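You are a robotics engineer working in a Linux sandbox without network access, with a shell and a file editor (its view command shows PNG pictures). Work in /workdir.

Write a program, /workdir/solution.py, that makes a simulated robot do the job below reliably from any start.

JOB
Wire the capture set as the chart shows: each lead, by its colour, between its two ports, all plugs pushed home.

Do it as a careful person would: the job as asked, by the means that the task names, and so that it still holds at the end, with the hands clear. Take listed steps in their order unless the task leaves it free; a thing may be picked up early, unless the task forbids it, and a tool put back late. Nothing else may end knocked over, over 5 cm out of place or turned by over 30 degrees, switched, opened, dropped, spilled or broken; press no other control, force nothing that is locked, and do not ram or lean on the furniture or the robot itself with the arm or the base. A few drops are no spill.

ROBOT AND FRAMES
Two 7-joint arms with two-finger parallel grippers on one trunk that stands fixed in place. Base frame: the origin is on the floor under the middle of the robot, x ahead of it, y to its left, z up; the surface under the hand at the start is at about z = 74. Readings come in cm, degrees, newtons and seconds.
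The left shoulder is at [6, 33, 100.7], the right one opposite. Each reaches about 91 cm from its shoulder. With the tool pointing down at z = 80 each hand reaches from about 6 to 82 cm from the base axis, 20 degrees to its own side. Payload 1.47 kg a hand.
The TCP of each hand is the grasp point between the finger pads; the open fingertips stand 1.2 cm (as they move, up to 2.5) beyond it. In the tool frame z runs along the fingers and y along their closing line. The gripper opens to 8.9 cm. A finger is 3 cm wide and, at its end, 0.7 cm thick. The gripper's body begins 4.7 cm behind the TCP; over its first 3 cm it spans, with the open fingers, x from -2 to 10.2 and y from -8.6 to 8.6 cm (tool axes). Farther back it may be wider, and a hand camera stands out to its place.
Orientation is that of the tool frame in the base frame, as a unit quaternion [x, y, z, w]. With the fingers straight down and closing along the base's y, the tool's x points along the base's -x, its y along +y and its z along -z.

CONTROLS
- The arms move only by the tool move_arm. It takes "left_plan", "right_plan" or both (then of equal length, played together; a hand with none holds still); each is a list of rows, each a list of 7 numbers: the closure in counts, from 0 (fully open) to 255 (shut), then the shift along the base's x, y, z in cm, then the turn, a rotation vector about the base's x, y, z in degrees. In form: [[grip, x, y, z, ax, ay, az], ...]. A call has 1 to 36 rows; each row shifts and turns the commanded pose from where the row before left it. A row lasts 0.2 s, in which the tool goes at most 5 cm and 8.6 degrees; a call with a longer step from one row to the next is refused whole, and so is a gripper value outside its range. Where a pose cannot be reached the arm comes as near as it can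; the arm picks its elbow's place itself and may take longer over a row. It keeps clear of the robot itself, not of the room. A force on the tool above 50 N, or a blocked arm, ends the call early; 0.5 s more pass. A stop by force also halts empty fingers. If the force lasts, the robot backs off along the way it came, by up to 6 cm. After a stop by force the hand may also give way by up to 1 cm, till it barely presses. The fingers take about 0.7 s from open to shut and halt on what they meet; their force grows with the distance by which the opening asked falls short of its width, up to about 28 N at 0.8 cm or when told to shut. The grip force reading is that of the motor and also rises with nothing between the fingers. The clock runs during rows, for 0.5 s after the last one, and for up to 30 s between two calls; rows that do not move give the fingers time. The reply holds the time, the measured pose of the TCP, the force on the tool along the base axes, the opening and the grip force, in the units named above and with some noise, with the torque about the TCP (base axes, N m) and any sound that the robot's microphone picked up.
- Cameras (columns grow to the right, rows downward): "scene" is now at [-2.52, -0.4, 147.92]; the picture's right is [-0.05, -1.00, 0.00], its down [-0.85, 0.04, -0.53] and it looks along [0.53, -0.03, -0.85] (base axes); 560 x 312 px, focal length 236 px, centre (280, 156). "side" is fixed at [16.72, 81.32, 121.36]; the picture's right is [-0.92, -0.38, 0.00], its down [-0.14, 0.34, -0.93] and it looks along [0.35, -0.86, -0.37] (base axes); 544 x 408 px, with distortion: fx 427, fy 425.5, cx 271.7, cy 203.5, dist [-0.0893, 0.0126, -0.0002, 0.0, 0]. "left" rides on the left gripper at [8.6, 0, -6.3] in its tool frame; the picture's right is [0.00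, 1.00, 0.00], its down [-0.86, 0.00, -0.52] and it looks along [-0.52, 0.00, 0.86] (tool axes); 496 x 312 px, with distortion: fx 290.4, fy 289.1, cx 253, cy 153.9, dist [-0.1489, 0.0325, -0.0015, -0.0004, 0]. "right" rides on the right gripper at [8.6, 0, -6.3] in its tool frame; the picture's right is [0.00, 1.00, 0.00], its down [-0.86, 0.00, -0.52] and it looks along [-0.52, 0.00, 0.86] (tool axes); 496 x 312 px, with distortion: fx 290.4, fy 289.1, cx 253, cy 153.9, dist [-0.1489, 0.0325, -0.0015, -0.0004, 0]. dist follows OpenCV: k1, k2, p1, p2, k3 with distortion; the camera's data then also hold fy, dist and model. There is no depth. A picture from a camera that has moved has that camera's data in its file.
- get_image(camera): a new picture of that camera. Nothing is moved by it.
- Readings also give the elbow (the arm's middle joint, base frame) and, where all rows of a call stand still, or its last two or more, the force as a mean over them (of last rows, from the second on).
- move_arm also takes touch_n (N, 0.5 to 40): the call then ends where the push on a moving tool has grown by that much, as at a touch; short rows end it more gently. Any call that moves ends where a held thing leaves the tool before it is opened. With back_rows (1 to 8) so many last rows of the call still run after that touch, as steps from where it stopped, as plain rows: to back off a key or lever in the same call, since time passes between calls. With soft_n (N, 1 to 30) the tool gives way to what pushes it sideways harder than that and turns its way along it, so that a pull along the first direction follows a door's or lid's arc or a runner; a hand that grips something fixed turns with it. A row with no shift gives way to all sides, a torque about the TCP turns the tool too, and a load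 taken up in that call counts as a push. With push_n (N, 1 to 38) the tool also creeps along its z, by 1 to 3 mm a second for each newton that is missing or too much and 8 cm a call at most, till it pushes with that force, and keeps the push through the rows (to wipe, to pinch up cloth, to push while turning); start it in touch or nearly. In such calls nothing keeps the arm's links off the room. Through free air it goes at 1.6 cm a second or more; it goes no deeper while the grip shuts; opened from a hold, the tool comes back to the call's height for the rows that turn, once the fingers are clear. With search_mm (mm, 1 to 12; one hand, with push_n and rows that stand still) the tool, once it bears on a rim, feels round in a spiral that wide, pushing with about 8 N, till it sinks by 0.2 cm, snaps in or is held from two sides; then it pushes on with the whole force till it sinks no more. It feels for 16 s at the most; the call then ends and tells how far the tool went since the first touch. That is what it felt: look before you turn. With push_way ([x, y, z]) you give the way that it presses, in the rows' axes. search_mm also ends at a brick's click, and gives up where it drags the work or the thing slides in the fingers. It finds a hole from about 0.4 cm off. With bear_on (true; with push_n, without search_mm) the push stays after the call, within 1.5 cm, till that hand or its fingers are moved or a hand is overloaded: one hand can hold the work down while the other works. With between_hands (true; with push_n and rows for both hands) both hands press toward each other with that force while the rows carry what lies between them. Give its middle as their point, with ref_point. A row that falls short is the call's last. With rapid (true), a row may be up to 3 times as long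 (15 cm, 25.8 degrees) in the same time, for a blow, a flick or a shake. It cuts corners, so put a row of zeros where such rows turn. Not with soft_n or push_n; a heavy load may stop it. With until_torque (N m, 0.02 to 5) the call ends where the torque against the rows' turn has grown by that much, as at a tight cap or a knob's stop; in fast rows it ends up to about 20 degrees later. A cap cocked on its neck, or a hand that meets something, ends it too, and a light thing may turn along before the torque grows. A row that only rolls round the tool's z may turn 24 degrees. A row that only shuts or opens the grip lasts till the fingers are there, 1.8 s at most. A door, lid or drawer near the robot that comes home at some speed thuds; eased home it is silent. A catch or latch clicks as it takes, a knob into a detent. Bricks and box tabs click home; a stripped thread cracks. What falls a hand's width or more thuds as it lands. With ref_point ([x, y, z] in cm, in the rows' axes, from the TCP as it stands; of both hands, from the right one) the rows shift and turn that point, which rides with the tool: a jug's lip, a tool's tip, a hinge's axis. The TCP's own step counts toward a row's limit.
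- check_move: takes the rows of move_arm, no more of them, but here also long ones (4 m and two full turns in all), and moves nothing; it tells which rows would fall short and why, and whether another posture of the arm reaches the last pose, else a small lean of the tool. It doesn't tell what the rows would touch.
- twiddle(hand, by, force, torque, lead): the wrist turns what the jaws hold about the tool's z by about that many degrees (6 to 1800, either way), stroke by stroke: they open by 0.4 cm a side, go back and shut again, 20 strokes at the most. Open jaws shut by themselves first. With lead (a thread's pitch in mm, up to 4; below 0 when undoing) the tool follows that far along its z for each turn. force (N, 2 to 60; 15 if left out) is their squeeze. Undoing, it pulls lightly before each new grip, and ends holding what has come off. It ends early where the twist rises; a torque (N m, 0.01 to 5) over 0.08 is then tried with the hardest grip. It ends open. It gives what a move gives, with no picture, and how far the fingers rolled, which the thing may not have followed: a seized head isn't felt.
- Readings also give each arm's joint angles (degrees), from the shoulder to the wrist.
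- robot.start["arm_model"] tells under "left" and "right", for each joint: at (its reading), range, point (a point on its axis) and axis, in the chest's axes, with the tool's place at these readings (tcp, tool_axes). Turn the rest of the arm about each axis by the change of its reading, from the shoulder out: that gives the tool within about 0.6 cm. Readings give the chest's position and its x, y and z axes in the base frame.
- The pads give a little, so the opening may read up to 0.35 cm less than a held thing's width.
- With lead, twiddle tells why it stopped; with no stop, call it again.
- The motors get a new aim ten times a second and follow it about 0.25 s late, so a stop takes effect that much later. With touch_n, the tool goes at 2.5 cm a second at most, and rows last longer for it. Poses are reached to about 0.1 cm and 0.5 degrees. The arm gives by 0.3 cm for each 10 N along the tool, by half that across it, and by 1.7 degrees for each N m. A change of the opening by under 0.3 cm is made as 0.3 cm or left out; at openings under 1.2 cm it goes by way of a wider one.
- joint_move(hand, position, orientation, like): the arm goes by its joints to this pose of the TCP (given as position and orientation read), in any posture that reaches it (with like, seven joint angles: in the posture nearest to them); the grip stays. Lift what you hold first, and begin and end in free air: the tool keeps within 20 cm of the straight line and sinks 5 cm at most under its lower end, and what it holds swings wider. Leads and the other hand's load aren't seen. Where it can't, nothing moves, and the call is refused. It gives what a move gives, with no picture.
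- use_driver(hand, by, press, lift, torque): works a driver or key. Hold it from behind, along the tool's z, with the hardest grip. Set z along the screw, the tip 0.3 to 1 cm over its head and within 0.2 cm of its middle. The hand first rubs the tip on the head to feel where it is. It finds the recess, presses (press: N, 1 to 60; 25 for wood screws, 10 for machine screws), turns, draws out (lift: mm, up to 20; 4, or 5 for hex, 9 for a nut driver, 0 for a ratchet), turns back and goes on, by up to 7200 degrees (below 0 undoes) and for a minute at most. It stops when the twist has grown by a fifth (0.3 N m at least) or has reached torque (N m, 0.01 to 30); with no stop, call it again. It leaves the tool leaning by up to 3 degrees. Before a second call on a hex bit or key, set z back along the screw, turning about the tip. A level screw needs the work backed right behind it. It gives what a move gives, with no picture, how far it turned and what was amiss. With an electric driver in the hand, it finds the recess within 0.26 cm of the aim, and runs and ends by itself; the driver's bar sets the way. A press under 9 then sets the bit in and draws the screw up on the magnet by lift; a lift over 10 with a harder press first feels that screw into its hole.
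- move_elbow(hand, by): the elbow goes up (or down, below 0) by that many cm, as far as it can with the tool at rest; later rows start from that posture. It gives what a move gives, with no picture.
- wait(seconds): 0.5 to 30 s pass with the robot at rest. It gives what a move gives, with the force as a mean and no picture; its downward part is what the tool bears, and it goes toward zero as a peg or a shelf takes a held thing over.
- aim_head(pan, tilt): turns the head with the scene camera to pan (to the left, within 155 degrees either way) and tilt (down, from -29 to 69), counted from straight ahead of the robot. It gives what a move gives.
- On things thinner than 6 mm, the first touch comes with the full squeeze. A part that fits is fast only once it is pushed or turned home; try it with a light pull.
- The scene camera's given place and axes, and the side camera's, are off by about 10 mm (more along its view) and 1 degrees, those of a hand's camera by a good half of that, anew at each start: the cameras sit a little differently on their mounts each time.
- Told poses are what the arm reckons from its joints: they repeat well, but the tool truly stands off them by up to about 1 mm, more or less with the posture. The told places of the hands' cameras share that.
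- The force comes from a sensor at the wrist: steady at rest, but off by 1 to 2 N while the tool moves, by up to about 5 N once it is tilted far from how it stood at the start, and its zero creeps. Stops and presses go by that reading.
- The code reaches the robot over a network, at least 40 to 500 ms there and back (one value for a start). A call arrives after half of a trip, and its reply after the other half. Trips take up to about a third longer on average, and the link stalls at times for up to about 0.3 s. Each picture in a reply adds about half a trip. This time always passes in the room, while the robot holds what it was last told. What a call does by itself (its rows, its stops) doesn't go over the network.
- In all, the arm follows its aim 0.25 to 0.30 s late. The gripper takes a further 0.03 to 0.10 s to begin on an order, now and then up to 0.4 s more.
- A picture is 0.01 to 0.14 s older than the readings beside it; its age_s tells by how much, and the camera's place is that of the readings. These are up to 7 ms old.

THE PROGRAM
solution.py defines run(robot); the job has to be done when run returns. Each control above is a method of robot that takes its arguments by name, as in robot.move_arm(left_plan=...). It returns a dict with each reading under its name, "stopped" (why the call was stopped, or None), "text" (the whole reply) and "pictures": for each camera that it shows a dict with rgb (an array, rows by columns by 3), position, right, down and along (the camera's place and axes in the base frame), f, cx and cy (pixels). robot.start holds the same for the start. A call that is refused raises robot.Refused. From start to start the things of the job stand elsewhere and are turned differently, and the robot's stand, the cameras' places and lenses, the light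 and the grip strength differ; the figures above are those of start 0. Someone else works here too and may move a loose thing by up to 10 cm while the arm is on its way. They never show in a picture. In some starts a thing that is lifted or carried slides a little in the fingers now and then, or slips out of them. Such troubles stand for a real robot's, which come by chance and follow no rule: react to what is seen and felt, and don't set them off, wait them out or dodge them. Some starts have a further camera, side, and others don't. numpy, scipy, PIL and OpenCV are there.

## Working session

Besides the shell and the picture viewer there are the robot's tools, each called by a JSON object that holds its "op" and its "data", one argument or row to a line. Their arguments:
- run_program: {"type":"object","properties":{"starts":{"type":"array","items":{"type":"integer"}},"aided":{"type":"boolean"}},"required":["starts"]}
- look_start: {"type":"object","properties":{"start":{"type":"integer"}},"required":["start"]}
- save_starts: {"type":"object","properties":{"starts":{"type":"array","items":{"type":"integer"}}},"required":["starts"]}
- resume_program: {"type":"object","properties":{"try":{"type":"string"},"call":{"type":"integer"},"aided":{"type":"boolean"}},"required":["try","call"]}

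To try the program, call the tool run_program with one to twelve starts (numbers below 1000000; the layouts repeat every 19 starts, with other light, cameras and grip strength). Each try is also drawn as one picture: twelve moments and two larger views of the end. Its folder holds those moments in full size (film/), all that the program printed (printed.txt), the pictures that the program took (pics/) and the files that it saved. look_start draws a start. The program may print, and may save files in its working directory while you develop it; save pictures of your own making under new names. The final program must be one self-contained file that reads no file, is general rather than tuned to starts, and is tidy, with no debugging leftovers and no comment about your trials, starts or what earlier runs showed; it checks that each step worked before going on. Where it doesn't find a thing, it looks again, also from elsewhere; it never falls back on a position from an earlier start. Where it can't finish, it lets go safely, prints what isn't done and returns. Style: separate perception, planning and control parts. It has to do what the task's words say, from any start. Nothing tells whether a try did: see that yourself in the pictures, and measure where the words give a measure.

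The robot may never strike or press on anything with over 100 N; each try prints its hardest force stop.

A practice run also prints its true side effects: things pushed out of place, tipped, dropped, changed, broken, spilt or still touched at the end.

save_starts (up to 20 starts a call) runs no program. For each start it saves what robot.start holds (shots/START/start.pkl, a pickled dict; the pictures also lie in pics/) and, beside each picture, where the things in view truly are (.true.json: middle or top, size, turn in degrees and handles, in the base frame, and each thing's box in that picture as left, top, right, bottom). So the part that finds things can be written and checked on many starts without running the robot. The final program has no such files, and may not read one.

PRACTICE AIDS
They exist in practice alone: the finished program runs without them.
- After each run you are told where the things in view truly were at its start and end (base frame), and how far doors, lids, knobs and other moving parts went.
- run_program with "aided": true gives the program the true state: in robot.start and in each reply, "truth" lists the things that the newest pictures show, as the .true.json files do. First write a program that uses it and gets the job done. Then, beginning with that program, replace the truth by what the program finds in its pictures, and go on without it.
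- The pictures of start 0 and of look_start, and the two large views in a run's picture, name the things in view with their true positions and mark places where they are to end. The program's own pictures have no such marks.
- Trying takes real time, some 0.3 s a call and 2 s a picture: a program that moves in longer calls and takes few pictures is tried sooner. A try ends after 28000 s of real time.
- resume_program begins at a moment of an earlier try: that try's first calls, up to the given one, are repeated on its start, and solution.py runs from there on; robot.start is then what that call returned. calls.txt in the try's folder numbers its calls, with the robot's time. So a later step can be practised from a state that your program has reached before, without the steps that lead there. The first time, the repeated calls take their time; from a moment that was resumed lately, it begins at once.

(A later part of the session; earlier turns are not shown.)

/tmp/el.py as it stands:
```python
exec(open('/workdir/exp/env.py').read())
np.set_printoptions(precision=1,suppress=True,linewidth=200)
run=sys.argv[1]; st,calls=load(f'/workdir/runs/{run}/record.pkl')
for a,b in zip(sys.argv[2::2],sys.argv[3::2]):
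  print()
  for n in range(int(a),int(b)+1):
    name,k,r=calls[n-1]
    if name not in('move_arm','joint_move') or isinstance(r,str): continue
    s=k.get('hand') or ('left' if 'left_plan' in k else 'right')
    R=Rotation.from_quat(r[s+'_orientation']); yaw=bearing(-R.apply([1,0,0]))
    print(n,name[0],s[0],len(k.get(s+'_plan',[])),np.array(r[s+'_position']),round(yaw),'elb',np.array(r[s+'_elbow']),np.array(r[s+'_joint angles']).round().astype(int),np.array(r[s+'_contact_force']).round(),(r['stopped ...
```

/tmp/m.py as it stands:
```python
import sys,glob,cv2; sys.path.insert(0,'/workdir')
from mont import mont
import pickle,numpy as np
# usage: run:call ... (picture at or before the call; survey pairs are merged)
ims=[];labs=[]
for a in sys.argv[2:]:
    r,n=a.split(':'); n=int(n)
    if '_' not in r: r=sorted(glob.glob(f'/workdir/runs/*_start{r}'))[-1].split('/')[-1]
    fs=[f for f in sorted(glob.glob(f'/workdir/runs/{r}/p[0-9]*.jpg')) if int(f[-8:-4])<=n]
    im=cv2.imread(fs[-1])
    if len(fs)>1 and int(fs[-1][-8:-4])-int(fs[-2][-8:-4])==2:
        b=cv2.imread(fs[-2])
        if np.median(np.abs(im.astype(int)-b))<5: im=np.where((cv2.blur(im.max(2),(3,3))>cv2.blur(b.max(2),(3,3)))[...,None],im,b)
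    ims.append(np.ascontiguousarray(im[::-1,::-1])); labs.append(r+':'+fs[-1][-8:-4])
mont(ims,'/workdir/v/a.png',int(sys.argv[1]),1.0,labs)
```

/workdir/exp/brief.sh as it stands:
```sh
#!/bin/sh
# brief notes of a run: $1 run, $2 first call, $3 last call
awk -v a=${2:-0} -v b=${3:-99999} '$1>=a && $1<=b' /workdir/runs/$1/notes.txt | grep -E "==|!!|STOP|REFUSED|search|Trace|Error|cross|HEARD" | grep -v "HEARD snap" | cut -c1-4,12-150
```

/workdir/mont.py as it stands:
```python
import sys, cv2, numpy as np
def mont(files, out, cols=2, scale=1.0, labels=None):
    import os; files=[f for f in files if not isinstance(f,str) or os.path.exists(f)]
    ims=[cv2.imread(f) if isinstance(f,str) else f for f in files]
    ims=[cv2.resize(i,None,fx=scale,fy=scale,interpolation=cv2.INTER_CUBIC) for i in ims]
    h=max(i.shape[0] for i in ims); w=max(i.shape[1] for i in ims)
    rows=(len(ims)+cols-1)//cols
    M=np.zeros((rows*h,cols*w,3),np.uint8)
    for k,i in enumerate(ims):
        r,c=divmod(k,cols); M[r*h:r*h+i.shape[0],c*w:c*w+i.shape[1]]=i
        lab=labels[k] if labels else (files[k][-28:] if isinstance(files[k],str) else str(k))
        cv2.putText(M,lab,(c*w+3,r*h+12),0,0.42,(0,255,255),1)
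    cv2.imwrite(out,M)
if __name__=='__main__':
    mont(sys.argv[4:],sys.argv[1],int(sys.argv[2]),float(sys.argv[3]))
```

{"op": "run_program", "data": {
  "starts": [2014,2016,2018,2019,2020,2021,2022,2024,2026,2027,2028,2032]
}}

```text
start 2014: the program ran to its end; ended at 696 s after 423 calls; force stops 0; side effects: none; picture: runs/034_start2014/film.png
truly, at the start (base frame, cm): orange lead middle [36.4, 4.2, 74.3]; orange plug middle [47.9, 3.9, 74.5], turned -103.0 degrees; orange plug middle [46.8, -0.7, 74.5], turned -103.0 degrees; blue lead middle [32.0, -12.0, 74.3]; blue plug middle [43.1, -8.8, 74.6], turned -86.0 degrees; blue plug middle [43.4, -13.6, 74.6], turned -86.0 degrees; yellow lead middle [33.7, 20.9, 74.3]; yellow plug middle [45.0, 23.2, 74.6], turned -90.0 degrees; yellow plug middle [45.0, 18.5, 74.6], turned -90.0 degrees; green lead middle [43.9, 14.5, 74.5]; green plug middle [52.0, 21.9, 74.6], turned -103.0 degrees; green plug middle [51.0, 17.2, 74.6], turned -101.0 degrees; red scrap tray middle [45.0, -24.5, 75.0], turned -90.0 degrees; lens brush middle [37.0, 34.0, 78.4], turned -90.0 degrees; small spray bottle middle [44.0, 34.5, 79.3], turned -90.0 degrees; worn stick module middle [56.0, -25.0, 76.0], turned -90.0 degrees
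truly, at the end (base frame, cm): orange lead middle [43.0, 23.2, 75.6]; orange plug middle [53.9, 28.4, 77.2], turned -90.0 degrees; orange plug middle [53.9, 17.5, 77.2], turned -90.0 degrees; blue lead middle [42.9, 18.6, 75.6]; blue plug middle [53.9, 23.6, 77.2], turned -90.0 degrees; blue plug middle [53.9, 13.3, 77.0], turned -90.0 degrees; yellow lead middle [43.1, 2.5, 75.6]; yellow plug middle [53.9, 9.1, 77.2], turned -90.0 degrees; yellow plug middle [53.9, -4.3, 77.2], turned -90.0 degrees; green lead middle [49.8, -9.1, 75.6]; green plug middle [54.2, -14.5, 77.2], turned -90.0 degrees; green plug middle [54.2, 4.9, 77.2], turned -90.0 degrees
Done: all plugs were seen home in their ports.
end 696.1 423

start 2016: the program ran to its end; ended at 854 s after 445 calls; force stops 0; side effects: none; picture: runs/034_start2016/film.png
truly, at the start (base frame, cm): orange lead middle [26.6, -4.3, 74.3]; orange plug middle [37.8, -6.9, 74.5], turned -115.0 degrees; orange plug middle [35.7, -11.2, 74.5], turned -115.0 degrees; blue lead middle [30.4, -26.8, 74.3]; blue plug middle [39.3, -19.5, 74.6], turned -62.0 degrees; blue plug middle [41.5, -23.7, 74.6], turned -62.0 degrees; yellow lead middle [28.7, 12.7, 74.3]; yellow plug middle [38.4, 19.0, 74.6], turned -69.0 degrees; yellow plug middle [40.1, 14.5, 74.6], turned -69.0 degrees; green lead middle [35.0, -6.5, 74.4]; green plug middle [46.5, -8.7, 74.6], turned -112.0 degrees; green plug middle [44.7, -13.2, 74.6], turned -112.0 degrees; small spray bottle middle [39.0, 24.5, 79.3], turned -90.0 degrees; lens brush middle [32.0, 24.0, 78.4], turned -90.0 degrees; red scrap tray middle [40.0, -34.5, 75.0], turned -90.0 degrees; worn stick module middle [51.0, -35.0, 76.0], turned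 -90.0 degrees
truly, at the end (base frame, cm): orange lead middle [38.0, 13.1, 75.8]; orange plug middle [48.9, 18.4, 77.2], turned -90.0 degrees; orange plug middle [49.0, 7.5, 77.2], turned -90.0 degrees; blue lead middle [37.9, 8.6, 75.6]; blue plug middle [48.9, 13.6, 77.2], turned -90.0 degrees; blue plug middle [48.9, 3.3, 77.2], turned -90.0 degrees; yellow lead middle [38.1, -7.5, 75.6]; yellow plug middle [48.9, -0.9, 77.2], turned -90.0 degrees; yellow plug middle [48.9, -14.3, 77.2], turned -90.0 degrees; green lead middle [38.9, -14.8, 75.6]; green plug middle [49.2, -5.1, 77.2], turned -89.0 degrees; green plug middle [49.2, -24.5, 77.2], turned -90.0 degrees
Done: all plugs were seen home in their ports.
end 853.8 445

start 2018: the program ran to its end; ended at 1247 s after 665 calls; force stops 0; side effects: none; picture: runs/034_start2018/film.png
truly, at the start (base frame, cm): orange lead middle [32.5, 10.8, 74.3]; orange plug middle [43.5, 7.4, 74.5], turned -119.0 degrees; orange plug middle [41.2, 3.2, 74.5], turned -119.0 degrees; blue lead middle [36.3, -2.5, 74.3]; blue plug middle [47.1, 1.6, 74.6], turned -82.0 degrees; blue plug middle [47.8, -3.2, 74.6], turned -82.0 degrees; yellow lead middle [24.2, 26.0, 74.3]; yellow plug middle [35.8, 26.6, 74.6], turned -99.0 degrees; yellow plug middle [35.0, 21.9, 74.6], turned -99.0 degrees; green lead middle [35.7, 18.4, 74.6]; green plug middle [47.0, 21.3, 74.6], turned -87.0 degrees; green plug middle [47.2, 16.6, 74.6], turned -87.0 degrees; duster middle [31.4, 54.3, 76.1], its own corners [[23.3, 59.2, 74.3], [30.2, 53.6, 74.1], [27.3, 49.5, 76.2], [39.2, 65.3, 74.1]], 28% lying open; worn stick module middle [51.0, -20.0, 76.0], turned -90.0 degrees; red scrap tray middle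 [40.0, -19.5, 75.0], turned -90.0 degrees; pink parts holder middle [51.0, -20.0, 74.5], turned -90.0 degrees
truly, at the end (base frame, cm): orange lead middle [38.0, 28.0, 75.7]; orange plug middle [49.0, 33.4, 77.2], turned -90.0 degrees; orange plug middle [48.9, 22.5, 77.2], turned -90.0 degrees; blue lead middle [37.9, 23.6, 75.6]; blue plug middle [48.9, 28.6, 77.2], turned -90.0 degrees; blue plug middle [48.9, 18.3, 77.1], turned -90.0 degrees; yellow lead middle [38.1, 7.5, 75.6]; yellow plug middle [48.9, 14.1, 77.2], turned -89.0 degrees; yellow plug middle [48.9, 0.7, 77.2], turned -91.0 degrees; green lead middle [38.8, 0.3, 75.9]; green plug middle [49.2, 9.9, 77.2], turned -90.0 degrees; green plug middle [49.2, -9.5, 77.2], turned -90.0 degrees
Setback: the right arm found no way.
Done: all plugs were seen home in their ports.
end 1247.1 665

start 2019: the program ran to its end; ended at 1089 s after 504 calls; force stops 0; side effects: none; picture: runs/034_start2019/film.png
truly, at the start (base frame, cm): orange lead middle [30.1, 0.5, 74.3]; orange plug middle [38.2, 8.7, 74.5], turned -57.0 degrees; orange plug middle [40.8, 4.6, 74.5], turned -57.0 degrees; blue lead middle [30.1, -8.4, 74.3]; blue plug middle [41.6, -6.5, 74.6], turned -91.0 degrees; blue plug middle [41.2, -11.2, 74.6], turned -97.0 degrees; yellow lead middle [31.0, 34.9, 74.3]; yellow plug middle [42.5, 33.8, 74.6], turned -107.0 degrees; yellow plug middle [41.1, 29.2, 74.6], turned -107.0 degrees; green lead middle [34.4, 16.4, 74.3]; green plug middle [43.9, 23.3, 74.6], turned -66.0 degrees; green plug middle [45.9, 19.0, 74.6], turned -66.0 degrees; small spray bottle middle [39.0, 39.5, 79.3], turned -90.0 degrees; lens brush middle [32.0, 39.0, 78.4],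 turned -90.0 degrees; red scrap tray middle [40.0, -19.5, 75.0], turned -90.0 degrees; worn stick module middle [51.0, -20.0, 76.0], turned -90.0 degrees
truly, at the end (base frame, cm): orange lead middle [38.0, 28.0, 75.6]; orange plug middle [48.9, 33.4, 77.2], turned -90.0 degrees; orange plug middle [48.9, 22.5, 77.2], turned -90.0 degrees; blue lead middle [37.9, 23.6, 75.8]; blue plug middle [48.9, 28.6, 77.2], turned -90.0 degrees; blue plug middle [48.9, 18.3, 77.2], turned -90.0 degrees; yellow lead middle [38.1, 7.7, 75.6]; yellow plug middle [48.9, 14.1, 77.2], turned -90.0 degrees; yellow plug middle [48.9, 0.7, 77.2], turned -90.0 degrees; green lead middle [38.8, 0.3, 75.8]; green plug middle [49.2, 9.9, 77.2], turned -90.0 degrees; green plug middle [49.2, -9.5, 77.2], turned -90.0 degrees
Done: all plugs were seen home in their ports.
end 1089.0 504

start 2020: the program ran to its end; ended at 933 s after 486 calls; force stops 0; side effects: none; picture: runs/034_start2020/film.png
truly, at the start (base frame, cm): orange lead middle [32.7, -8.9, 74.5]; orange plug middle [43.7, -4.6, 74.5], turned -82.0 degrees; orange plug middle [43.9, -9.3, 74.5], turned -82.0 degrees; blue lead middle [36.0, -15.9, 74.4]; blue plug middle [47.0, -18.3, 74.6], turned -114.0 degrees; blue plug middle [45.4, -22.9, 74.6], turned -117.0 degrees; yellow lead middle [36.0, 14.0, 74.3]; yellow plug middle [47.5, 12.7, 74.6], turned -109.0 degrees; yellow plug middle [45.9, 8.1, 74.6], turned -109.0 degrees; green lead middle [38.1, 0.1, 74.3]; green plug middle [49.3, 3.9, 74.6], turned -83.0 degrees; green plug middle [49.9, -0.9, 74.6], turned -83.0 degrees; small spray bottle middle [44.0, 24.5, 79.3], turned -90.0 degrees; lens brush middle [37.0, 24.0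, 78.4], turned -90.0 degrees; red scrap tray middle [45.0, -34.5, 75.0], turned -90.0 degrees; worn stick module middle [56.0, -35.0, 76.0], turned -90.0 degrees
truly, at the end (base frame, cm): orange lead middle [43.0, 12.9, 75.7]; orange plug middle [53.9, 18.4, 77.2], turned -90.0 degrees; orange plug middle [53.9, 7.5, 77.2], turned -90.0 degrees; blue lead middle [42.9, 8.7, 75.8]; blue plug middle [53.9, 13.6, 77.2], turned -90.0 degrees; blue plug middle [53.9, 3.3, 77.2], turned -90.0 degrees; yellow lead middle [43.1, -7.5, 75.6]; yellow plug middle [53.9, -0.9, 77.2], turned -90.0 degrees; yellow plug middle [53.9, -14.3, 77.2], turned -90.0 degrees; green lead middle [43.9, -14.8, 75.6]; green plug middle [54.2, -5.1, 77.2], turned -90.0 degrees; green plug middle [54.2, -24.5, 77.2], turned -90.0 degrees
Done: all plugs were seen home in their ports.
end 932.8 486

start 2021: the program ran to its end; ended at 1044 s after 568 calls; force stops 0; side effects: none; picture: runs/034_start2021/film.png
truly, at the start (base frame, cm): orange lead middle [43.9, 3.7, 74.3]; orange plug middle [54.5, 8.4, 74.5], turned -78.0 degrees; orange plug middle [55.4, 3.7, 74.5], turned -78.0 degrees; blue lead middle [42.5, -6.6, 74.3]; blue plug middle [53.8, -4.5, 74.6], turned -92.0 degrees; blue plug middle [53.7, -9.3, 74.6], turned -92.0 degrees; yellow lead middle [33.3, 18.7, 74.3]; yellow plug middle [44.3, 22.2, 74.6], turned -85.0 degrees; yellow plug middle [44.7, 17.4, 74.6], turned -85.0 degrees; green lead middle [43.0, 20.2, 74.8]; green plug middle [54.1, 23.3, 74.6], turned -86.0 degrees; green plug middle [54.5, 18.5, 74.6], turned -86.0 degrees; lens brush middle [42.0, 39.0, 78.4], turned -90.0 degrees; small spray bottle middle [49.0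, 39.5, 79.3], turned -90.0 degrees; red scrap tray middle [50.0, -19.5, 75.0], turned -90.0 degrees; worn stick module middle [61.0, -20.0, 76.0], turned -90.0 degrees
truly, at the end (base frame, cm): orange lead middle [48.0, 28.1, 75.7]; orange plug middle [58.9, 33.4, 77.2], turned -90.0 degrees; orange plug middle [59.0, 22.5, 77.2], turned -90.0 degrees; blue lead middle [47.9, 23.6, 75.9]; blue plug middle [58.9, 28.6, 77.2], turned -90.0 degrees; blue plug middle [58.9, 18.3, 77.3], turned -90.0 degrees; yellow lead middle [48.1, 7.4, 75.6]; yellow plug middle [58.9, 14.1, 77.2], turned -90.0 degrees; yellow plug middle [58.9, 0.7, 77.2], turned -90.0 degrees; green lead middle [48.7, 0.3, 76.1]; green plug middle [59.2, 9.9, 77.2], turned -90.0 degrees; green plug middle [59.2, -9.5, 77.2], turned -90.0 degrees
Setback: the fingers find no room at the cable.
Done: all plugs were seen home in their ports.
end 1043.7 568

start 2022: the program ran to its end; ended at 1146 s after 570 calls; force stops 0; side effects: none; picture: runs/034_start2022/film.png
truly, at the start (base frame, cm): orange lead middle [35.4, -1.8, 74.4]; orange plug middle [46.1, -6.1, 74.5], turned -124.0 degrees; orange plug middle [43.4, -10.1, 74.5], turned -125.0 degrees; blue lead middle [26.1, -12.9, 74.3]; blue plug middle [37.5, -14.8, 74.6], turned -111.0 degrees; blue plug middle [35.7, -19.2, 74.6], turned -111.0 degrees; yellow lead middle [32.2, 13.0, 74.5]; yellow plug middle [43.2, 17.3, 74.6], turned -79.0 degrees; yellow plug middle [43.5, 12.5, 74.6], turned -79.0 degrees; green lead middle [28.7, 6.3, 74.4]; green plug middle [40.2, 5.3, 74.6], turned -109.0 degrees; green plug middle [39.4, 0.5, 74.6], turned -103.0 degrees; small spray bottle middle [39.0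, 24.5, 79.3], turned -90.0 degrees; lens brush middle [32.0, 24.0, 78.4], turned -90.0 degrees; red scrap tray middle [40.0, -34.5, 75.0], turned -90.0 degrees; worn stick module middle [51.0, -35.0, 76.0], turned -90.0 degrees
truly, at the end (base frame, cm): orange lead middle [27.1, -31.2, 75.4]; orange plug middle [31.8, -39.6, 74.8], turned 6.0 degrees; orange plug middle [21.2, -44.0, 74.8], turned -16.0 degrees; blue lead middle [37.9, 8.3, 75.7]; blue plug middle [48.9, 13.6, 77.2], turned -90.0 degrees; blue plug middle [48.9, 3.3, 77.2], turned -90.0 degrees; yellow lead middle [38.1, -7.6, 75.6]; yellow plug middle [48.9, -0.9, 77.2], turned -90.0 degrees; yellow plug middle [49.0, -14.3, 77.2], turned -90.0 degrees; green lead middle [39.3, -14.6, 76.8]; green plug middle [49.2, -24.5, 77.2], turned -90.0 degrees; green plug middle [49.2, -5.1, 77.2], turned -38.0 degrees
Setback: the fingers did not get the plug squarely.
Setback: the fingers did not get the plug squarely.
Setback: the fingers did not get the plug squarely.
Setback: the fingers did not get the plug squarely.
Setback: the fingers did not get the plug squarely.
Setback: the fingers find no room at the cable.
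Setback: the fingers did not get the plug squarely.
Not done: these leads are not wired: orange.
end 1145.7 570

start 2024: the program ran to its end; ended at 1128 s after 596 calls; force stops 1, the hardest at 50 N; side effects: none; picture: runs/034_start2024/film.png
truly, at the start (base frame, cm): orange lead middle [24.1, -1.2, 74.3]; orange plug middle [35.1, 2.2, 74.5], turned -85.0 degrees; orange plug middle [35.5, -2.6, 74.5], turned -85.0 degrees; blue lead middle [27.3, -24.3, 74.3]; blue plug middle [36.8, -17.8, 74.6], turned -67.0 degrees; blue plug middle [38.6, -22.2, 74.6], turned -67.0 degrees; yellow lead middle [32.9, 19.9, 74.3]; yellow plug middle [44.6, 18.5, 74.6], turned -114.0 degrees; yellow plug middle [42.6, 14.1, 74.6], turned -114.0 degrees; green lead middle [36.0, -0.4, 74.5]; green plug middle [47.7, -0.8, 74.6], turned -106.0 degrees; green plug middle [46.4, -5.5, 74.6], turned -106.0 degrees; small spray bottle middle [39.0, 24.5, 79.3], turned -90.0 degrees; lens brush middle [32.0, 24.0, 78.4], turned -90.0 degrees; caddy middle [54.5, 37.2, 75.4], turned -90.0 degrees; red scrap tray middle [40.0, -34.5, 75.0], turned -90.0 degrees
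truly, at the end (base frame, cm): orange lead middle [38.0, 13.0, 75.9]; orange plug middle [48.9, 18.4, 77.2], turned -90.0 degrees; orange plug middle [48.9, 7.5, 77.2], turned -90.0 degrees; blue lead middle [37.9, 8.2, 75.7]; blue plug middle [48.9, 13.6, 77.2], turned -90.0 degrees; blue plug middle [48.9, 3.3, 77.2], turned -90.0 degrees; yellow lead middle [38.2, -8.3, 75.6]; yellow plug middle [48.9, -0.9, 77.2], turned -90.0 degrees; yellow plug middle [49.0, -14.3, 77.2], turned -90.0 degrees; green lead middle [38.8, -14.9, 75.6]; green plug middle [49.2, -5.1, 77.2], turned -90.0 degrees; green plug middle [49.2, -24.5, 77.2], turned -90.0 degrees
Setback: the right hand did not get where it was sent: stopped in row 2 (right hand): the force on the tool passed its limit at 50 N (the readings are from after the stop); the commanded pose is now the measured one.
Setback: the orange plug is not in its port.
Done: all plugs were seen home in their ports.
end 1128.3 596

start 2026: the program ran to its end; ended at 944 s after 526 calls; force stops 0; side effects: none; picture: runs/034_start2026/film.png
truly, at the start (base frame, cm): orange lead middle [34.1, -1.5, 74.4]; orange plug middle [43.0, 4.1, 74.5], turned -77.0 degrees; orange plug middle [46.2, 0.6, 74.5], turned -74.0 degrees; blue lead middle [33.5, -6.9, 74.4]; blue plug middle [44.7, -10.2, 74.6], turned -122.0 degrees; blue plug middle [42.2, -14.4, 74.6], turned -117.0 degrees; yellow lead middle [33.3, 17.3, 74.3]; yellow plug middle [43.7, 22.7, 74.6], turned -71.0 degrees; yellow plug middle [44.5, 18.5, 74.6], turned -74.0 degrees; green lead middle [32.6, 11.7, 74.4]; green plug middle [44.2, 11.2, 74.6], turned -102.0 degrees; green plug middle [43.7, 8.4, 74.6], turned -97.0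 degrees; worn stick module middle [51.0, -25.0, 76.0], turned -90.0 degrees; red scrap tray middle [40.0, -24.5, 75.0], turned -90.0 degrees; pink parts holder middle [51.0, -25.0, 74.5], turned -90.0 degrees; small spray bottle middle [39.0, 34.5, 79.3], turned -90.0 degrees
truly, at the end (base frame, cm): orange lead middle [38.0, 23.1, 75.7]; orange plug middle [48.9, 28.4, 77.2], turned -90.0 degrees; orange plug middle [48.9, 17.5, 77.2], turned -90.0 degrees; blue lead middle [37.9, 18.6, 75.8]; blue plug middle [48.9, 23.6, 77.2], turned -90.0 degrees; blue plug middle [48.9, 13.3, 77.2], turned -90.0 degrees; yellow lead middle [38.1, 2.3, 75.7]; yellow plug middle [48.9, 9.1, 77.2], turned -90.0 degrees; yellow plug middle [48.9, -4.3, 77.2], turned -90.0 degrees; green lead middle [38.9, -4.9, 75.6]; green plug middle [49.2, 4.9, 77.2], turned -90.0 degrees; green plug middle [49.2, -14.5, 77.2], turned -90.0 degrees
Setback: the right hand did not get where it was sent: stopped in row 14 (right hand): the held thing left the tool; the commanded pose is now the measured one.
Done: all plugs were seen home in their ports.
end 943.6 526

start 2027: the program ran to its end; ended at 1100 s after 551 calls; force stops 0; side effects: none; picture: runs/034_start2027/film.png
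truly, at the start (base frame, cm): orange lead middle [33.6, -2.8, 74.4]; orange plug middle [44.3, -7.3, 74.5], turned -126.0 degrees; orange plug middle [41.4, -11.2, 74.6], turned -125.0 degrees; blue lead middle [40.9, -9.5, 74.3]; blue plug middle [51.8, -13.1, 74.6], turned -120.0 degrees; blue plug middle [49.4, -17.3, 74.6], turned -120.0 degrees; yellow lead middle [34.5, 21.3, 74.3]; yellow plug middle [45.6, 18.0, 74.6], turned -120.0 degrees; yellow plug middle [43.3, 13.9, 74.6], turned -120.0 degrees; green lead middle [41.2, 12.6, 74.4]; green plug middle [52.6, 10.4, 74.6], turned -111.0 degrees; green plug middle [50.9, 5.9, 74.6], turned -111.0 degrees; lens brush middle [37.0, 24.0, 78.4], turned -90.0 degrees; small spray bottle middle [44.0, 24.5, 79.3], turned -90.0 degrees; red scrap tray middle [45.0, -34.5, 75.0], turned -90.0 degrees; worn stick module middle [56.0, -35.0, 76.0], turned -90.0 degrees
truly, at the end (base frame, cm): orange lead middle [43.0, 13.2, 75.6]; orange plug middle [53.9, 18.4, 77.2], turned -90.0 degrees; orange plug middle [53.9, 7.5, 77.2], turned -90.0 degrees; blue lead middle [42.9, 8.6, 75.6]; blue plug middle [53.9, 13.6, 77.2], turned -90.0 degrees; blue plug middle [53.9, 3.3, 77.2], turned -90.0 degrees; yellow lead middle [43.1, -7.5, 75.6]; yellow plug middle [53.9, -0.9, 77.2], turned -90.0 degrees; yellow plug middle [53.9, -14.3, 77.2], turned -90.0 degrees; green lead middle [43.8, -14.7, 75.6]; green plug middle [54.2, -5.1, 77.2], turned -90.0 degrees; green plug middle [54.2, -24.5, 77.2], turned -90.0 degrees
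Done: all plugs were seen home in their ports.
end 1099.4 551

start 2028: the program ran to its end; ended at 1166 s after 660 calls; force stops 0; side effects: none; picture: runs/034_start2028/film.png
truly, at the start (base frame, cm): orange lead middle [31.2, -7.7, 74.4]; orange plug middle [42.7, -3.6, 74.5], turned -84.0 degrees; orange plug middle [41.9, -8.7, 74.6], turned -76.0 degrees; blue lead middle [32.3, -11.0, 74.3]; blue plug middle [43.4, -14.3, 74.6], turned -117.0 degrees; blue plug middle [40.9, -18.7, 74.6], turned -122.0 degrees; yellow lead middle [30.7, 13.2, 74.3]; yellow plug middle [39.3, 20.9, 74.6], turned -60.0 degrees; yellow plug middle [41.7, 16.7, 74.6], turned -60.0 degrees; green lead middle [37.5, 11.7, 75.0]; green plug middle [47.8, 16.0, 74.6], turned -114.0 degrees; green plug middle [45.8, 11.7, 74.6], turned -114.0 degrees; small spray bottle middle [39.0, 29.5, 79.3], turned -90.0 degrees; red scrap tray middle [40.0, -29.5, 75.0], turned -90.0 degrees; worn stick module middle [51.0, -30.0, 76.0], turned -90.0 degrees; lens brush middle [32.0, 29.0, 78.4], turned -90.0 degrees
truly, at the end (base frame, cm): orange lead middle [38.0, 18.0, 75.6]; orange plug middle [48.9, 23.4, 77.2], turned -90.0 degrees; orange plug middle [48.9, 12.5, 77.2], turned -90.0 degrees; blue lead middle [37.9, 13.3, 75.8]; blue plug middle [48.9, 18.6, 77.2], turned -90.0 degrees; blue plug middle [48.9, 8.3, 77.2], turned -90.0 degrees; yellow lead middle [38.1, -2.4, 75.6]; yellow plug middle [48.9, 4.1, 77.2], turned -90.0 degrees; yellow plug middle [48.9, -9.3, 77.2], turned -91.0 degrees; green lead middle [42.8, -10.5, 75.8]; green plug middle [49.2, -19.5, 77.2], turned -91.0 degrees; green plug middle [49.2, -0.1, 77.2], turned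 -90.0 degrees
Done: all plugs were seen home in their ports.
end 1166.0 660

start 2032: the program ran to its end; ended at 995 s after 519 calls; force stops 0; side effects: none; picture: runs/034_start2032/film.png
truly, at the start (base frame, cm): orange lead middle [45.1, 8.8, 74.8]; orange plug middle [55.8, 5.0, 74.5], turned -122.0 degrees; orange plug middle [53.3, 0.9, 74.5], turned -122.0 degrees; blue lead middle [34.8, -4.4, 74.3]; blue plug middle [46.4, -4.8, 74.6], turned -104.0 degrees; blue plug middle [45.2, -9.5, 74.6], turned -104.0 degrees; yellow lead middle [40.2, 16.0, 74.4]; yellow plug middle [48.9, 23.7, 74.6], turned -62.0 degrees; yellow plug middle [51.2, 19.6, 74.6], turned -62.0 degrees; green lead middle [39.2, 12.3, 74.4]; green plug middle [50.7, 13.5, 74.6], turned -95.0 degrees; green plug middle [50.8, 10.0, 74.6], turned -90.0 degrees; lens brush middle [42.0, 34.0, 78.4], turned -90.0 degrees; small spray bottle middle [49.0, 34.5, 79.3], turned -90.0 degrees; red scrap tray middle [50.0, -24.5, 75.0], turned -90.0 degrees; worn stick module middle [61.0, -25.0, 76.0], turned -90.0 degrees
truly, at the end (base frame, cm): orange lead middle [47.9, 23.0, 76.2]; orange plug middle [58.9, 28.4, 77.2], turned -90.0 degrees; orange plug middle [58.9, 17.5, 77.2], turned -90.0 degrees; blue lead middle [47.9, 18.8, 75.7]; blue plug middle [58.9, 23.6, 77.2], turned -90.0 degrees; blue plug middle [58.9, 13.4, 77.2], turned -90.0 degrees; yellow lead middle [48.1, 2.6, 75.7]; yellow plug middle [58.9, 9.1, 77.2], turned -90.0 degrees; yellow plug middle [58.9, -4.3, 77.2], turned -90.0 degrees; green lead middle [48.9, -4.8, 75.6]; green plug middle [59.2, 4.9, 77.2], turned -90.0 degrees; green plug middle [59.2, -14.5, 77.2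], turned -90.0 degrees
Done: all plugs were seen home in their ports.
end 994.9 519
```

```bash
cd /workdir; exp/brief.sh 034_start2022 | cut -c1-150; awk '$1>=440' runs/034_start2022/notes.txt | grep -v "step\|eased" | cut -c1-200
```

```text
  55 cross ('green', 'orange') {('orange', 'green')}
  59 cross ('green', 'yellow') {('yellow', 'green')}
  59 == MOVE b@27,-48,90
  83 == MOVE o@30,-24,-90
 107 cross ('blue', 'orange') set()
 107 == MOVE y@22,-14,0
 135 == MOVE g@22,8,0
 157 == PLUG yellow [38.2 -8.2] 18 -> -0.9
 187 == PLUG yellow [ 40.  -16.6] -48 -> -14.3
 217 == PLUG green [39.  12.6] 18 -> -5.1
 249 == PLUG green [35.6 14.3] 66 -> -24.5
 268 search [ 47.24 -24.44  79.45] [-5.5  -1.1   2.65] [0.5, 0.02, 0.03] ): it sank and bears again, or is held from two sides; the com
 282 == MOVE b@22,10,0
 302 == PLUG blue [39.1  6.2] 12 -> 3.3
 332 == PLUG blue [40.4 14.6] 30 -> 13.6
 363 == PLUG orange [ 31.8 -38.3] -90 -> 18.4
 372 !! Setback: the fingers did not get the plug squarely.
 380 == MOVE o~-16,-4
 402 == MOVE o~-16,-4
 427 == MOVE o~-16,-4
 452 == MOVE o~-16,-4
 477 == PLUG orange [ 31.6 -39.5] -72 -> 18.4
 486 !! Setback: the fingers did not get the plug squarely.
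 494 == PLUG orange [ 31.6 -39.5] -72 -> 18.4
 503 !! Setback: the fingers did not get the plug squarely.
 511 == PLUG orange [ 31.6 -39.5] -78 -> 18.4
 520 !! Setback: the fingers did not get the plug squarely.
 528 == PLUG orange [ 31.6 -39.5] -78 -> 18.4
 537 !! Setback: the fingers did not get the plug squarely.
 545 == MOVE o~-16,0
 550 !! Setback: the fingers find no room at the cable.
 557 == PLUG orange [ 31.6 -39.5] -78 -> 18.4
 566 !! Setback: the fingers did not get the plug squarely.
 570 !! Not done: these leads are not wired: orange.
 440  903.2 gap 0.28
 452  922.0 survey o:[[21, -44, -108], [32, -39, -78]]
 452  922.0 37.38 5 o~-30,-4 O
 452  922.0 barred o~-30,-4
 452  922.0 37.86 4 o~-16,-4 O
 452  922.0 == MOVE o~-16,-4
 457  933.6 pinch left [ 26.89 -29.55  74.23] 61.39 1.80 4.75 1.54
 463  947.1 down [ 0.   -0.    0.09]
 465  949.5 gap 0.24
 477  968.4 survey o:[[21, -44, -108], [32, -40, -72]]
 477  968.4 38.09 5 o~-30,-4 O
 477  968.4 barred o~-30,-4
 477  968.4 39.06 4 o~-16,-4 O
 477  968.4 barred o~-16,-4
 477  968.4 40.23 3 o~16,0 O
 477  968.4 barred o~16,0
 477  968.4 41.61 2 O
 477  968.4 == PLUG orange [ 31.6 -39.5] -72 -> 18.4
 483  978.9 stereo -9 0.00
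 483  978.9 fit right [ 31.82 -39.57  74.48] -74.67 0.21 [ 0.22 -0.07  0.  ]
 486  987.4 gap 1.12 0.03
 486  987.4 !! Setback: the fingers did not get the plug squarely.
 494  999.5 survey o:[[21, -44, -108], [32, -40, -72]]
 494  999.5 37.98 5 o~-30,-4 O
 494  999.5 barred o~-30,-4
 494  999.5 38.94 4 o~-16,-4 O
 494  999.5 barred o~-16,-4
 494  999.5 40.10 3 o~16,0 O
 494  999.5 barred o~16,0
 494  999.5 42.62 2 O
 494  999.5 == PLUG orange [ 31.6 -39.5] -72 -> 18.4
 500 1010.2 stereo -9 0.00
 500 1010.2 fit right [ 31.81 -39.62  74.48] -76.23 0.22 [ 0.21 -0.12  0.  ]
 503 1018.9 gap 1.12 0.02
 503 1018.9 !! Setback: the fingers did not get the plug squarely.
 511 1031.1 survey o:[[32, -39, -78], [21, -44, -108]]
 511 1031.1 37.97 5 o~-30,-4 O
 511 1031.1 barred o~-30,-4
 511 1031.1 39.04 4 o~-16,-4 O
 511 1031.1 barred o~-16,-4
 511 1031.1 41.17 3 o~16,0 O
 511 1031.1 barred o~16,0
 511 1031.1 46.84 2 O
 511 1031.1 == PLUG orange [ 31.6 -39.5] -78 -> 18.4
 517 1041.8 stereo -9 0.00
 517 1041.8 fit right [ 31.8  -39.59  74.48] -76.08 0.20 [ 0.2  -0.09  0.  ]
 520 1050.1 gap 1.08 0.04
 520 1050.1 !! Setback: the fingers did not get the plug squarely.
 528 1062.3 survey o:[[32, -39, -78], [21, -44, -108]]
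 528 1062.3 38.03 5 o~-30,-4 O
 528 1062.3 barred o~-30,-4
 528 1062.3 39.02 4 o~-16,-4 O
 528 1062.3 barred o~-16,-4
 528 1062.3 41.12 3 o~16,0 O
 528 1062.3 barred o~16,0
 528 1062.3 49.89 2 o~-16,0 O
 528 1062.3 barred o~-16,0
 528 1062.3 51.85 1 O
 528 1062.3 == PLUG orange [ 31.6 -39.5] -78 -> 18.4
 534 1072.8 stereo -9 0.00
 534 1072.8 fit right [ 31.8  -39.6   74.48] -75.88 0.21 [ 0.2 -0.1  0. ]
 537 1081.5 gap 1.12 0.08
 537 1081.5 !! Setback: the fingers did not get the plug squarely.
 545 1093.4 survey o:[[32, -39, -78], [21, -44, -108]]
 545 1093.4 37.95 5 o~-30,-4 O
 545 1093.4 barred o~-30,-4
 545 1093.4 39.03 4 o~-16,-4 O
 545 1093.4 barred o~-16,-4
 545 1093.4 41.16 3 o~16,0 O
 545 1093.4 barred o~16,0
 545 1093.4 49.78 2 o~-16,0 O
 545 1093.4 == MOVE o~-16,0
 550 1105.1 !! Setback: the fingers find no room at the cable.
 557 1118.9 survey o:[[32, -40, -78], [21, -44, -108]]
 557 1118.9 40.09 4 o~-16,-4 O
 557 1118.9 barred o~-16,-4
 557 1118.9 42.22 3 o~16,0 O
 557 1118.9 barred o~16,0
 557 1118.9 53.72 2 o~-16,0 O
 557 1118.9 barred o~-16,0
 557 1118.9 58.84 1 O
 557 1118.9 == PLUG orange [ 31.6 -39.5] -78 -> 18.4
 563 1129.2 stereo -9 0.00
 563 1129.2 fit right [ 31.8  -39.59  74.48] -74.65 0.21 [ 0.2  -0.09  0.  ]
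 566 1137.7 gap 1.12 0.02
 566 1137.7 !! Setback: the fingers did not get the plug squarely.
 570 1145.7 !! Not done: these leads are not wired: orange.
```

View /workdir/runs/034_start2022/film.png

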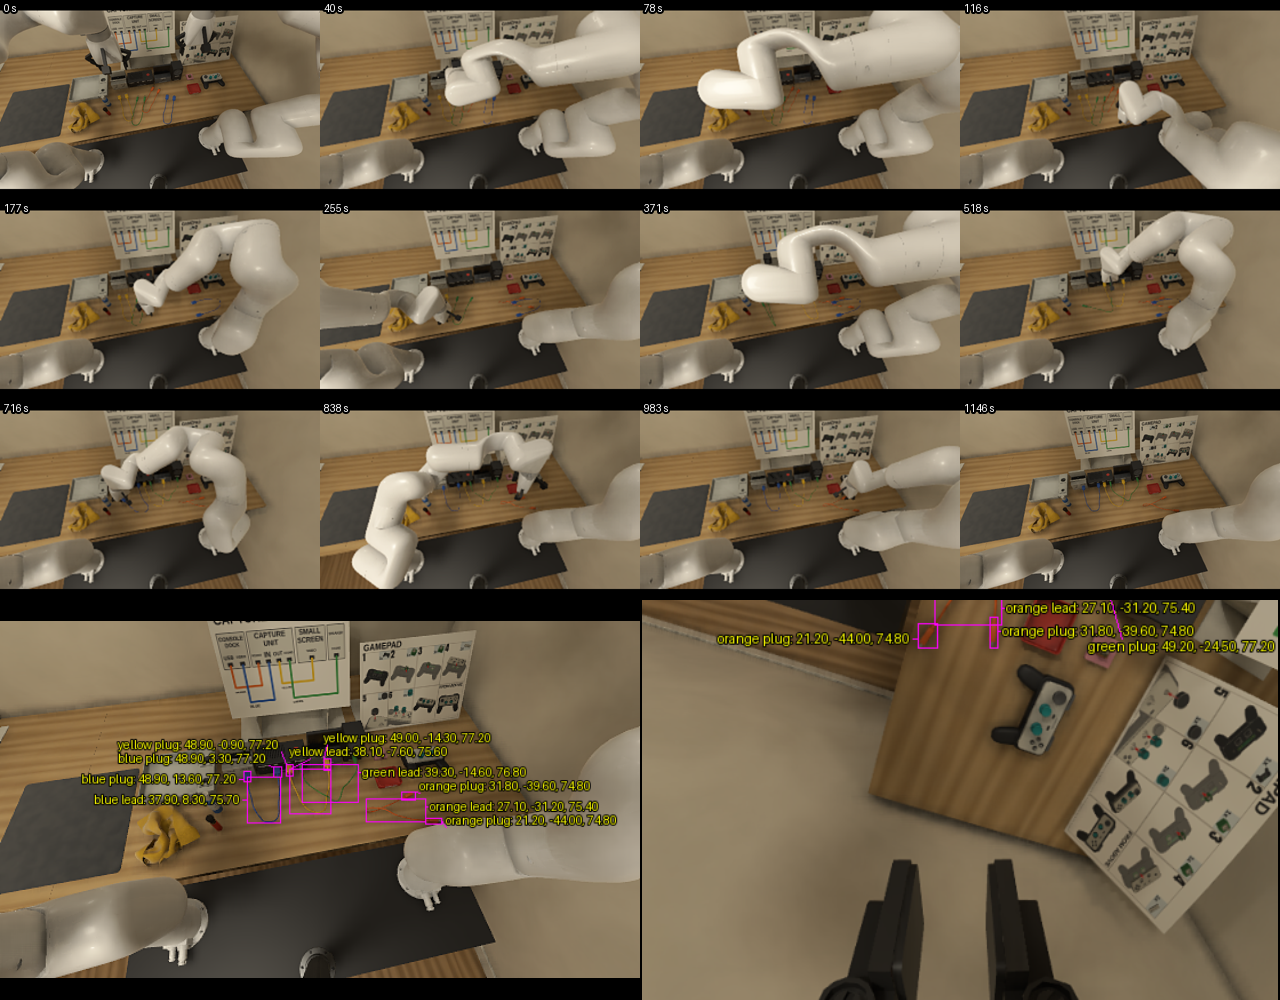

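```bash
cd /workdir; awk '$1>=50 && $1<=135 || $1>=355 && $1<=430' runs/034_start2022/notes.txt | grep -v "step\|eased" | cut -c1-200; python3 /tmp/m.py 3 2022:83 2022:88 2022:105 2022:107 2022:363 2022:367 2022:369 2022:402 2022:477; python3 /tmp/el.py 034_start2022 84 104
```

```text
  51   85.3 survey o:[[46, -6, -36], [43, -10, -36]] b:[[37, -15, -24], [35, -19, -24]] y:[[43, 13, 12], [43, 17, 12]] g:[[40, 6, -18], [39, 1, -12]]
  55   95.2 cross ('green', 'orange') {('orange', 'green')}
  59  104.2 cross ('green', 'yellow') {('yellow', 'green')}
  59  104.2 10.55 1510 b@27,-48,90 y@22,-18,0 o@22,16,0 Y g@22,-12,0 o@22,10,0 O b@22,8,0 G B
  59  104.2 == MOVE b@27,-48,90
  63  114.1 pinch right [ 19.39 -10.03  74.23] 56.68 2.20 0.50 0.23
  69  127.8 down [0.05 0.09 0.05]
  71  130.4 gap 0.32
  83  158.0 survey o:[[43, -10, -36], [46, -6, -36]] b:[[29, -31, 102], [20, -32, 96]] y:[[43, 13, 12], [43, 17, 12]] g:[[39, 6, -12], [39, 1, -12]]
  83  158.0 8.63 742 o@30,-24,-90 y@22,-10,0 Y g@22,-12,0 o@22,10,0 O b@22,8,0 G B
  83  158.0 == MOVE o@30,-24,-90
  86  167.0 pinch right [28.8   0.11 74.23] 111.82 2.20 2.25 0.73
  90  177.4 down [-0.07 -0.09  0.08]
  92  179.8 gap 0.32
 104  210.9 survey o:[[24, -42, -108], [31, -38, -96]] b:[[20, -32, 96], [29, -31, 102]] y:[[43, 13, 12], [43, 17, 12]] g:[[37, -4, -36], [40, 6, -18]]
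 107  217.6 cross ('blue', 'orange') set()
 107  217.6 41.59 11426 y@22,-14,0 g@22,8,0 Y g@22,-12,0 b@22,10,0 B G o~-16,-4 O
 107  217.6 == MOVE y@22,-14,0
 113  240.8 mount left [ 0.45 -0.57  0.25 -0.38  0.63  0.36] 0.25
 117  247.7 pinch left [25.71 12.74 74.23] 58.77 2.20 1.25 0.47
 121  258.6 down [ 0.09 -0.    0.1 ]
 123  261.1 gap 0.32
 135  291.2 survey o:[[24, -42, -108], [32, -38, -84]] b:[[20, -32, 96], [29, -31, 102]] y:[[39, -17, 18], [38, -8, 18]] g:[[37, -3, -54], [42, 6, 0]]
 135  291.2 40.67 6111 g@22,8,0 Y g@22,-12,0 b@22,10,0 G B o~-16,-4 O
 135  291.2 == MOVE g@22,8,0
 357  744.0 seat 0.02 0.02 0.16 0.00
 363  754.5 survey o:[[24, -42, -108], [32, -38, -90]]
 363  754.5 36.13 7 o~-16,-4 O
 363  754.5 barred o~-16,-4
 363  754.5 43.68 6 o~-30,-4 O
 363  754.5 barred o~-30,-4
 363  754.5 43.77 5 O
 363  754.5 == PLUG orange [ 31.8 -38.3] -90 -> 18.4
 369  765.6 stereo -9 0.00
 369  765.6 fit right [ 31.69 -38.08  74.48] -89.56 0.20 [-0.11  0.22  0.  ]
 372  774.4 gap 1.12 0.05
 372  774.4 !! Setback: the fingers did not get the plug squarely.
 380  786.1 survey o:[[24, -42, -108], [32, -38, -90]]
 380  786.1 36.04 7 o~-16,-4 O
 380  786.1 == MOVE o~-16,-4
 384  795.7 pinch left [ 28.51 -29.41  74.23] 65.41 2.20 6.50 1.66
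 388  806.0 down [0.04 0.04 0.08]
 390  808.6 gap 0.28
 402  828.1 survey o:[[23, -43, -108], [32, -38, -84]]
 402  828.1 36.61 6 o~-16,-4 O
 402  828.1 == MOVE o~-16,-4
 407  839.4 pinch left [ 27.91 -29.31  74.23] 62.36 2.20 5.75 1.60
 413  852.8 down [-0.01 -0.04  0.08]
 415  855.2 gap 0.28
 427  874.5 survey o:[[22, -43, -108], [32, -39, -84]]
 427  874.5 37.31 6 o~-16,-4 O
 427  874.5 == MOVE o~-16,-4

84 j r 0 [29.1 -0.3 92.9] 121 elb [  5.  -32.6 130.4] [ 44 -11  10 135   2  56 112] [0. 0. 0.] 
85 m r 4 [28.9 -0.4 84.5] 121 elb [  8.2 -29.5 130.2] [ 44  -2  11 142   1  40 113] [-0.  0.  0.] 
87 m r 2 [28.9 -0.4 84.5] 121 elb [  8.2 -29.5 130.2] [ 44  -2  11 142   1  40 113] [ 0. -0. -0.] 
88 m r 3 [28.8  0.2 84.5] 112 elb [  8.5 -29.1 130.1] [ 43  -1  12 140   0  41 123] [-0. -0.  0.] 
89 m r 12 [28.9  0.1 78.9] 112 elb [ 11.5 -26.4 129.2] [ 43   7  12 143  -2  30 125] [-0.  0. -0.] 
90 m r 15 [28.7  0.  76.5] 112 elb [ 12.9 -25.  128.5] [ 44  11  11 144  -4  26 127] [-0.  0.  0.] stopped in row 14 (right hand): the forc
91 m r 1 [28.7  0.  76.7] 112 elb [ 12.8 -25.1 128.6] [ 44  10  11 144  -4  26 127] [-0.  0. -0.] 
92 m r 2 [28.7  0.  76.7] 112 elb [ 12.7 -25.1 128.6] [ 44  10  11 144  -5  26 128] [-1.  0.  0.] 
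93 m r 17 [ 38.1  -4.7 104.2] 112 elb [  5.8 -32.5 130.5] [ 35 -10   6 115   1  75 109] [-0. -0. -0.] 
94 m r 24 [ 29.5 -41.5 104.2] 40 elb [-12.3 -35.8 124. ] [  4 -48 -16 142 -12  86 134] [-0.  0. -1.] 
95 m r 25 [ 29.5 -25.7  81.8] 40 elb [ -3.8 -36.1 128.6] [ 17 -30   0 172   0  38 157] [-0.  0.  0.] 
96 m r 13 [ 29.6 -25.   76.9] 40 elb [  3.2 -33.8 130.3] [ 18 -16   1 174   1  22 158] [-0.  0.  1.] 
97 m r 2 [ 29.5 -25.   76.9] 40 elb [  3.2 -33.7 130.3] [ 18 -16   2 174   1  22 158] [-0.  0.  0.] 
98 m r 2 [ 29.5 -24.9  79.8] 40 elb [ -1.2 -35.1 129.5] [ 18 -25   2 173   1  32 158] [-0.  0. -0.] 
99 m r 5 [ 29.5 -25.   93. ] 40 elb [-10.2 -38.5 125. ] [ 19 -45   0 160   0  65 159] [-0. -0.  0.] 
100 j r 0 [ 27.5 -27.3 105.8] -180 elb [-22.6 -38.5 106.9] [ 12 -88   8 165   0  70  15] [-0.  0. -0.] 
101 m r 2 [ 27.5 -27.3 105.9] -180 elb [-22.6 -38.5 106.9] [ 12 -88   8 164   0  70  15] [-0.  0. -0.] 
103 m r 2 [ 27.5 -27.3 105.9] -180 elb [-22.6 -38.5 106.9] [ 12 -88   8 164   0  70  15] [-0.  0. -0.] 
```

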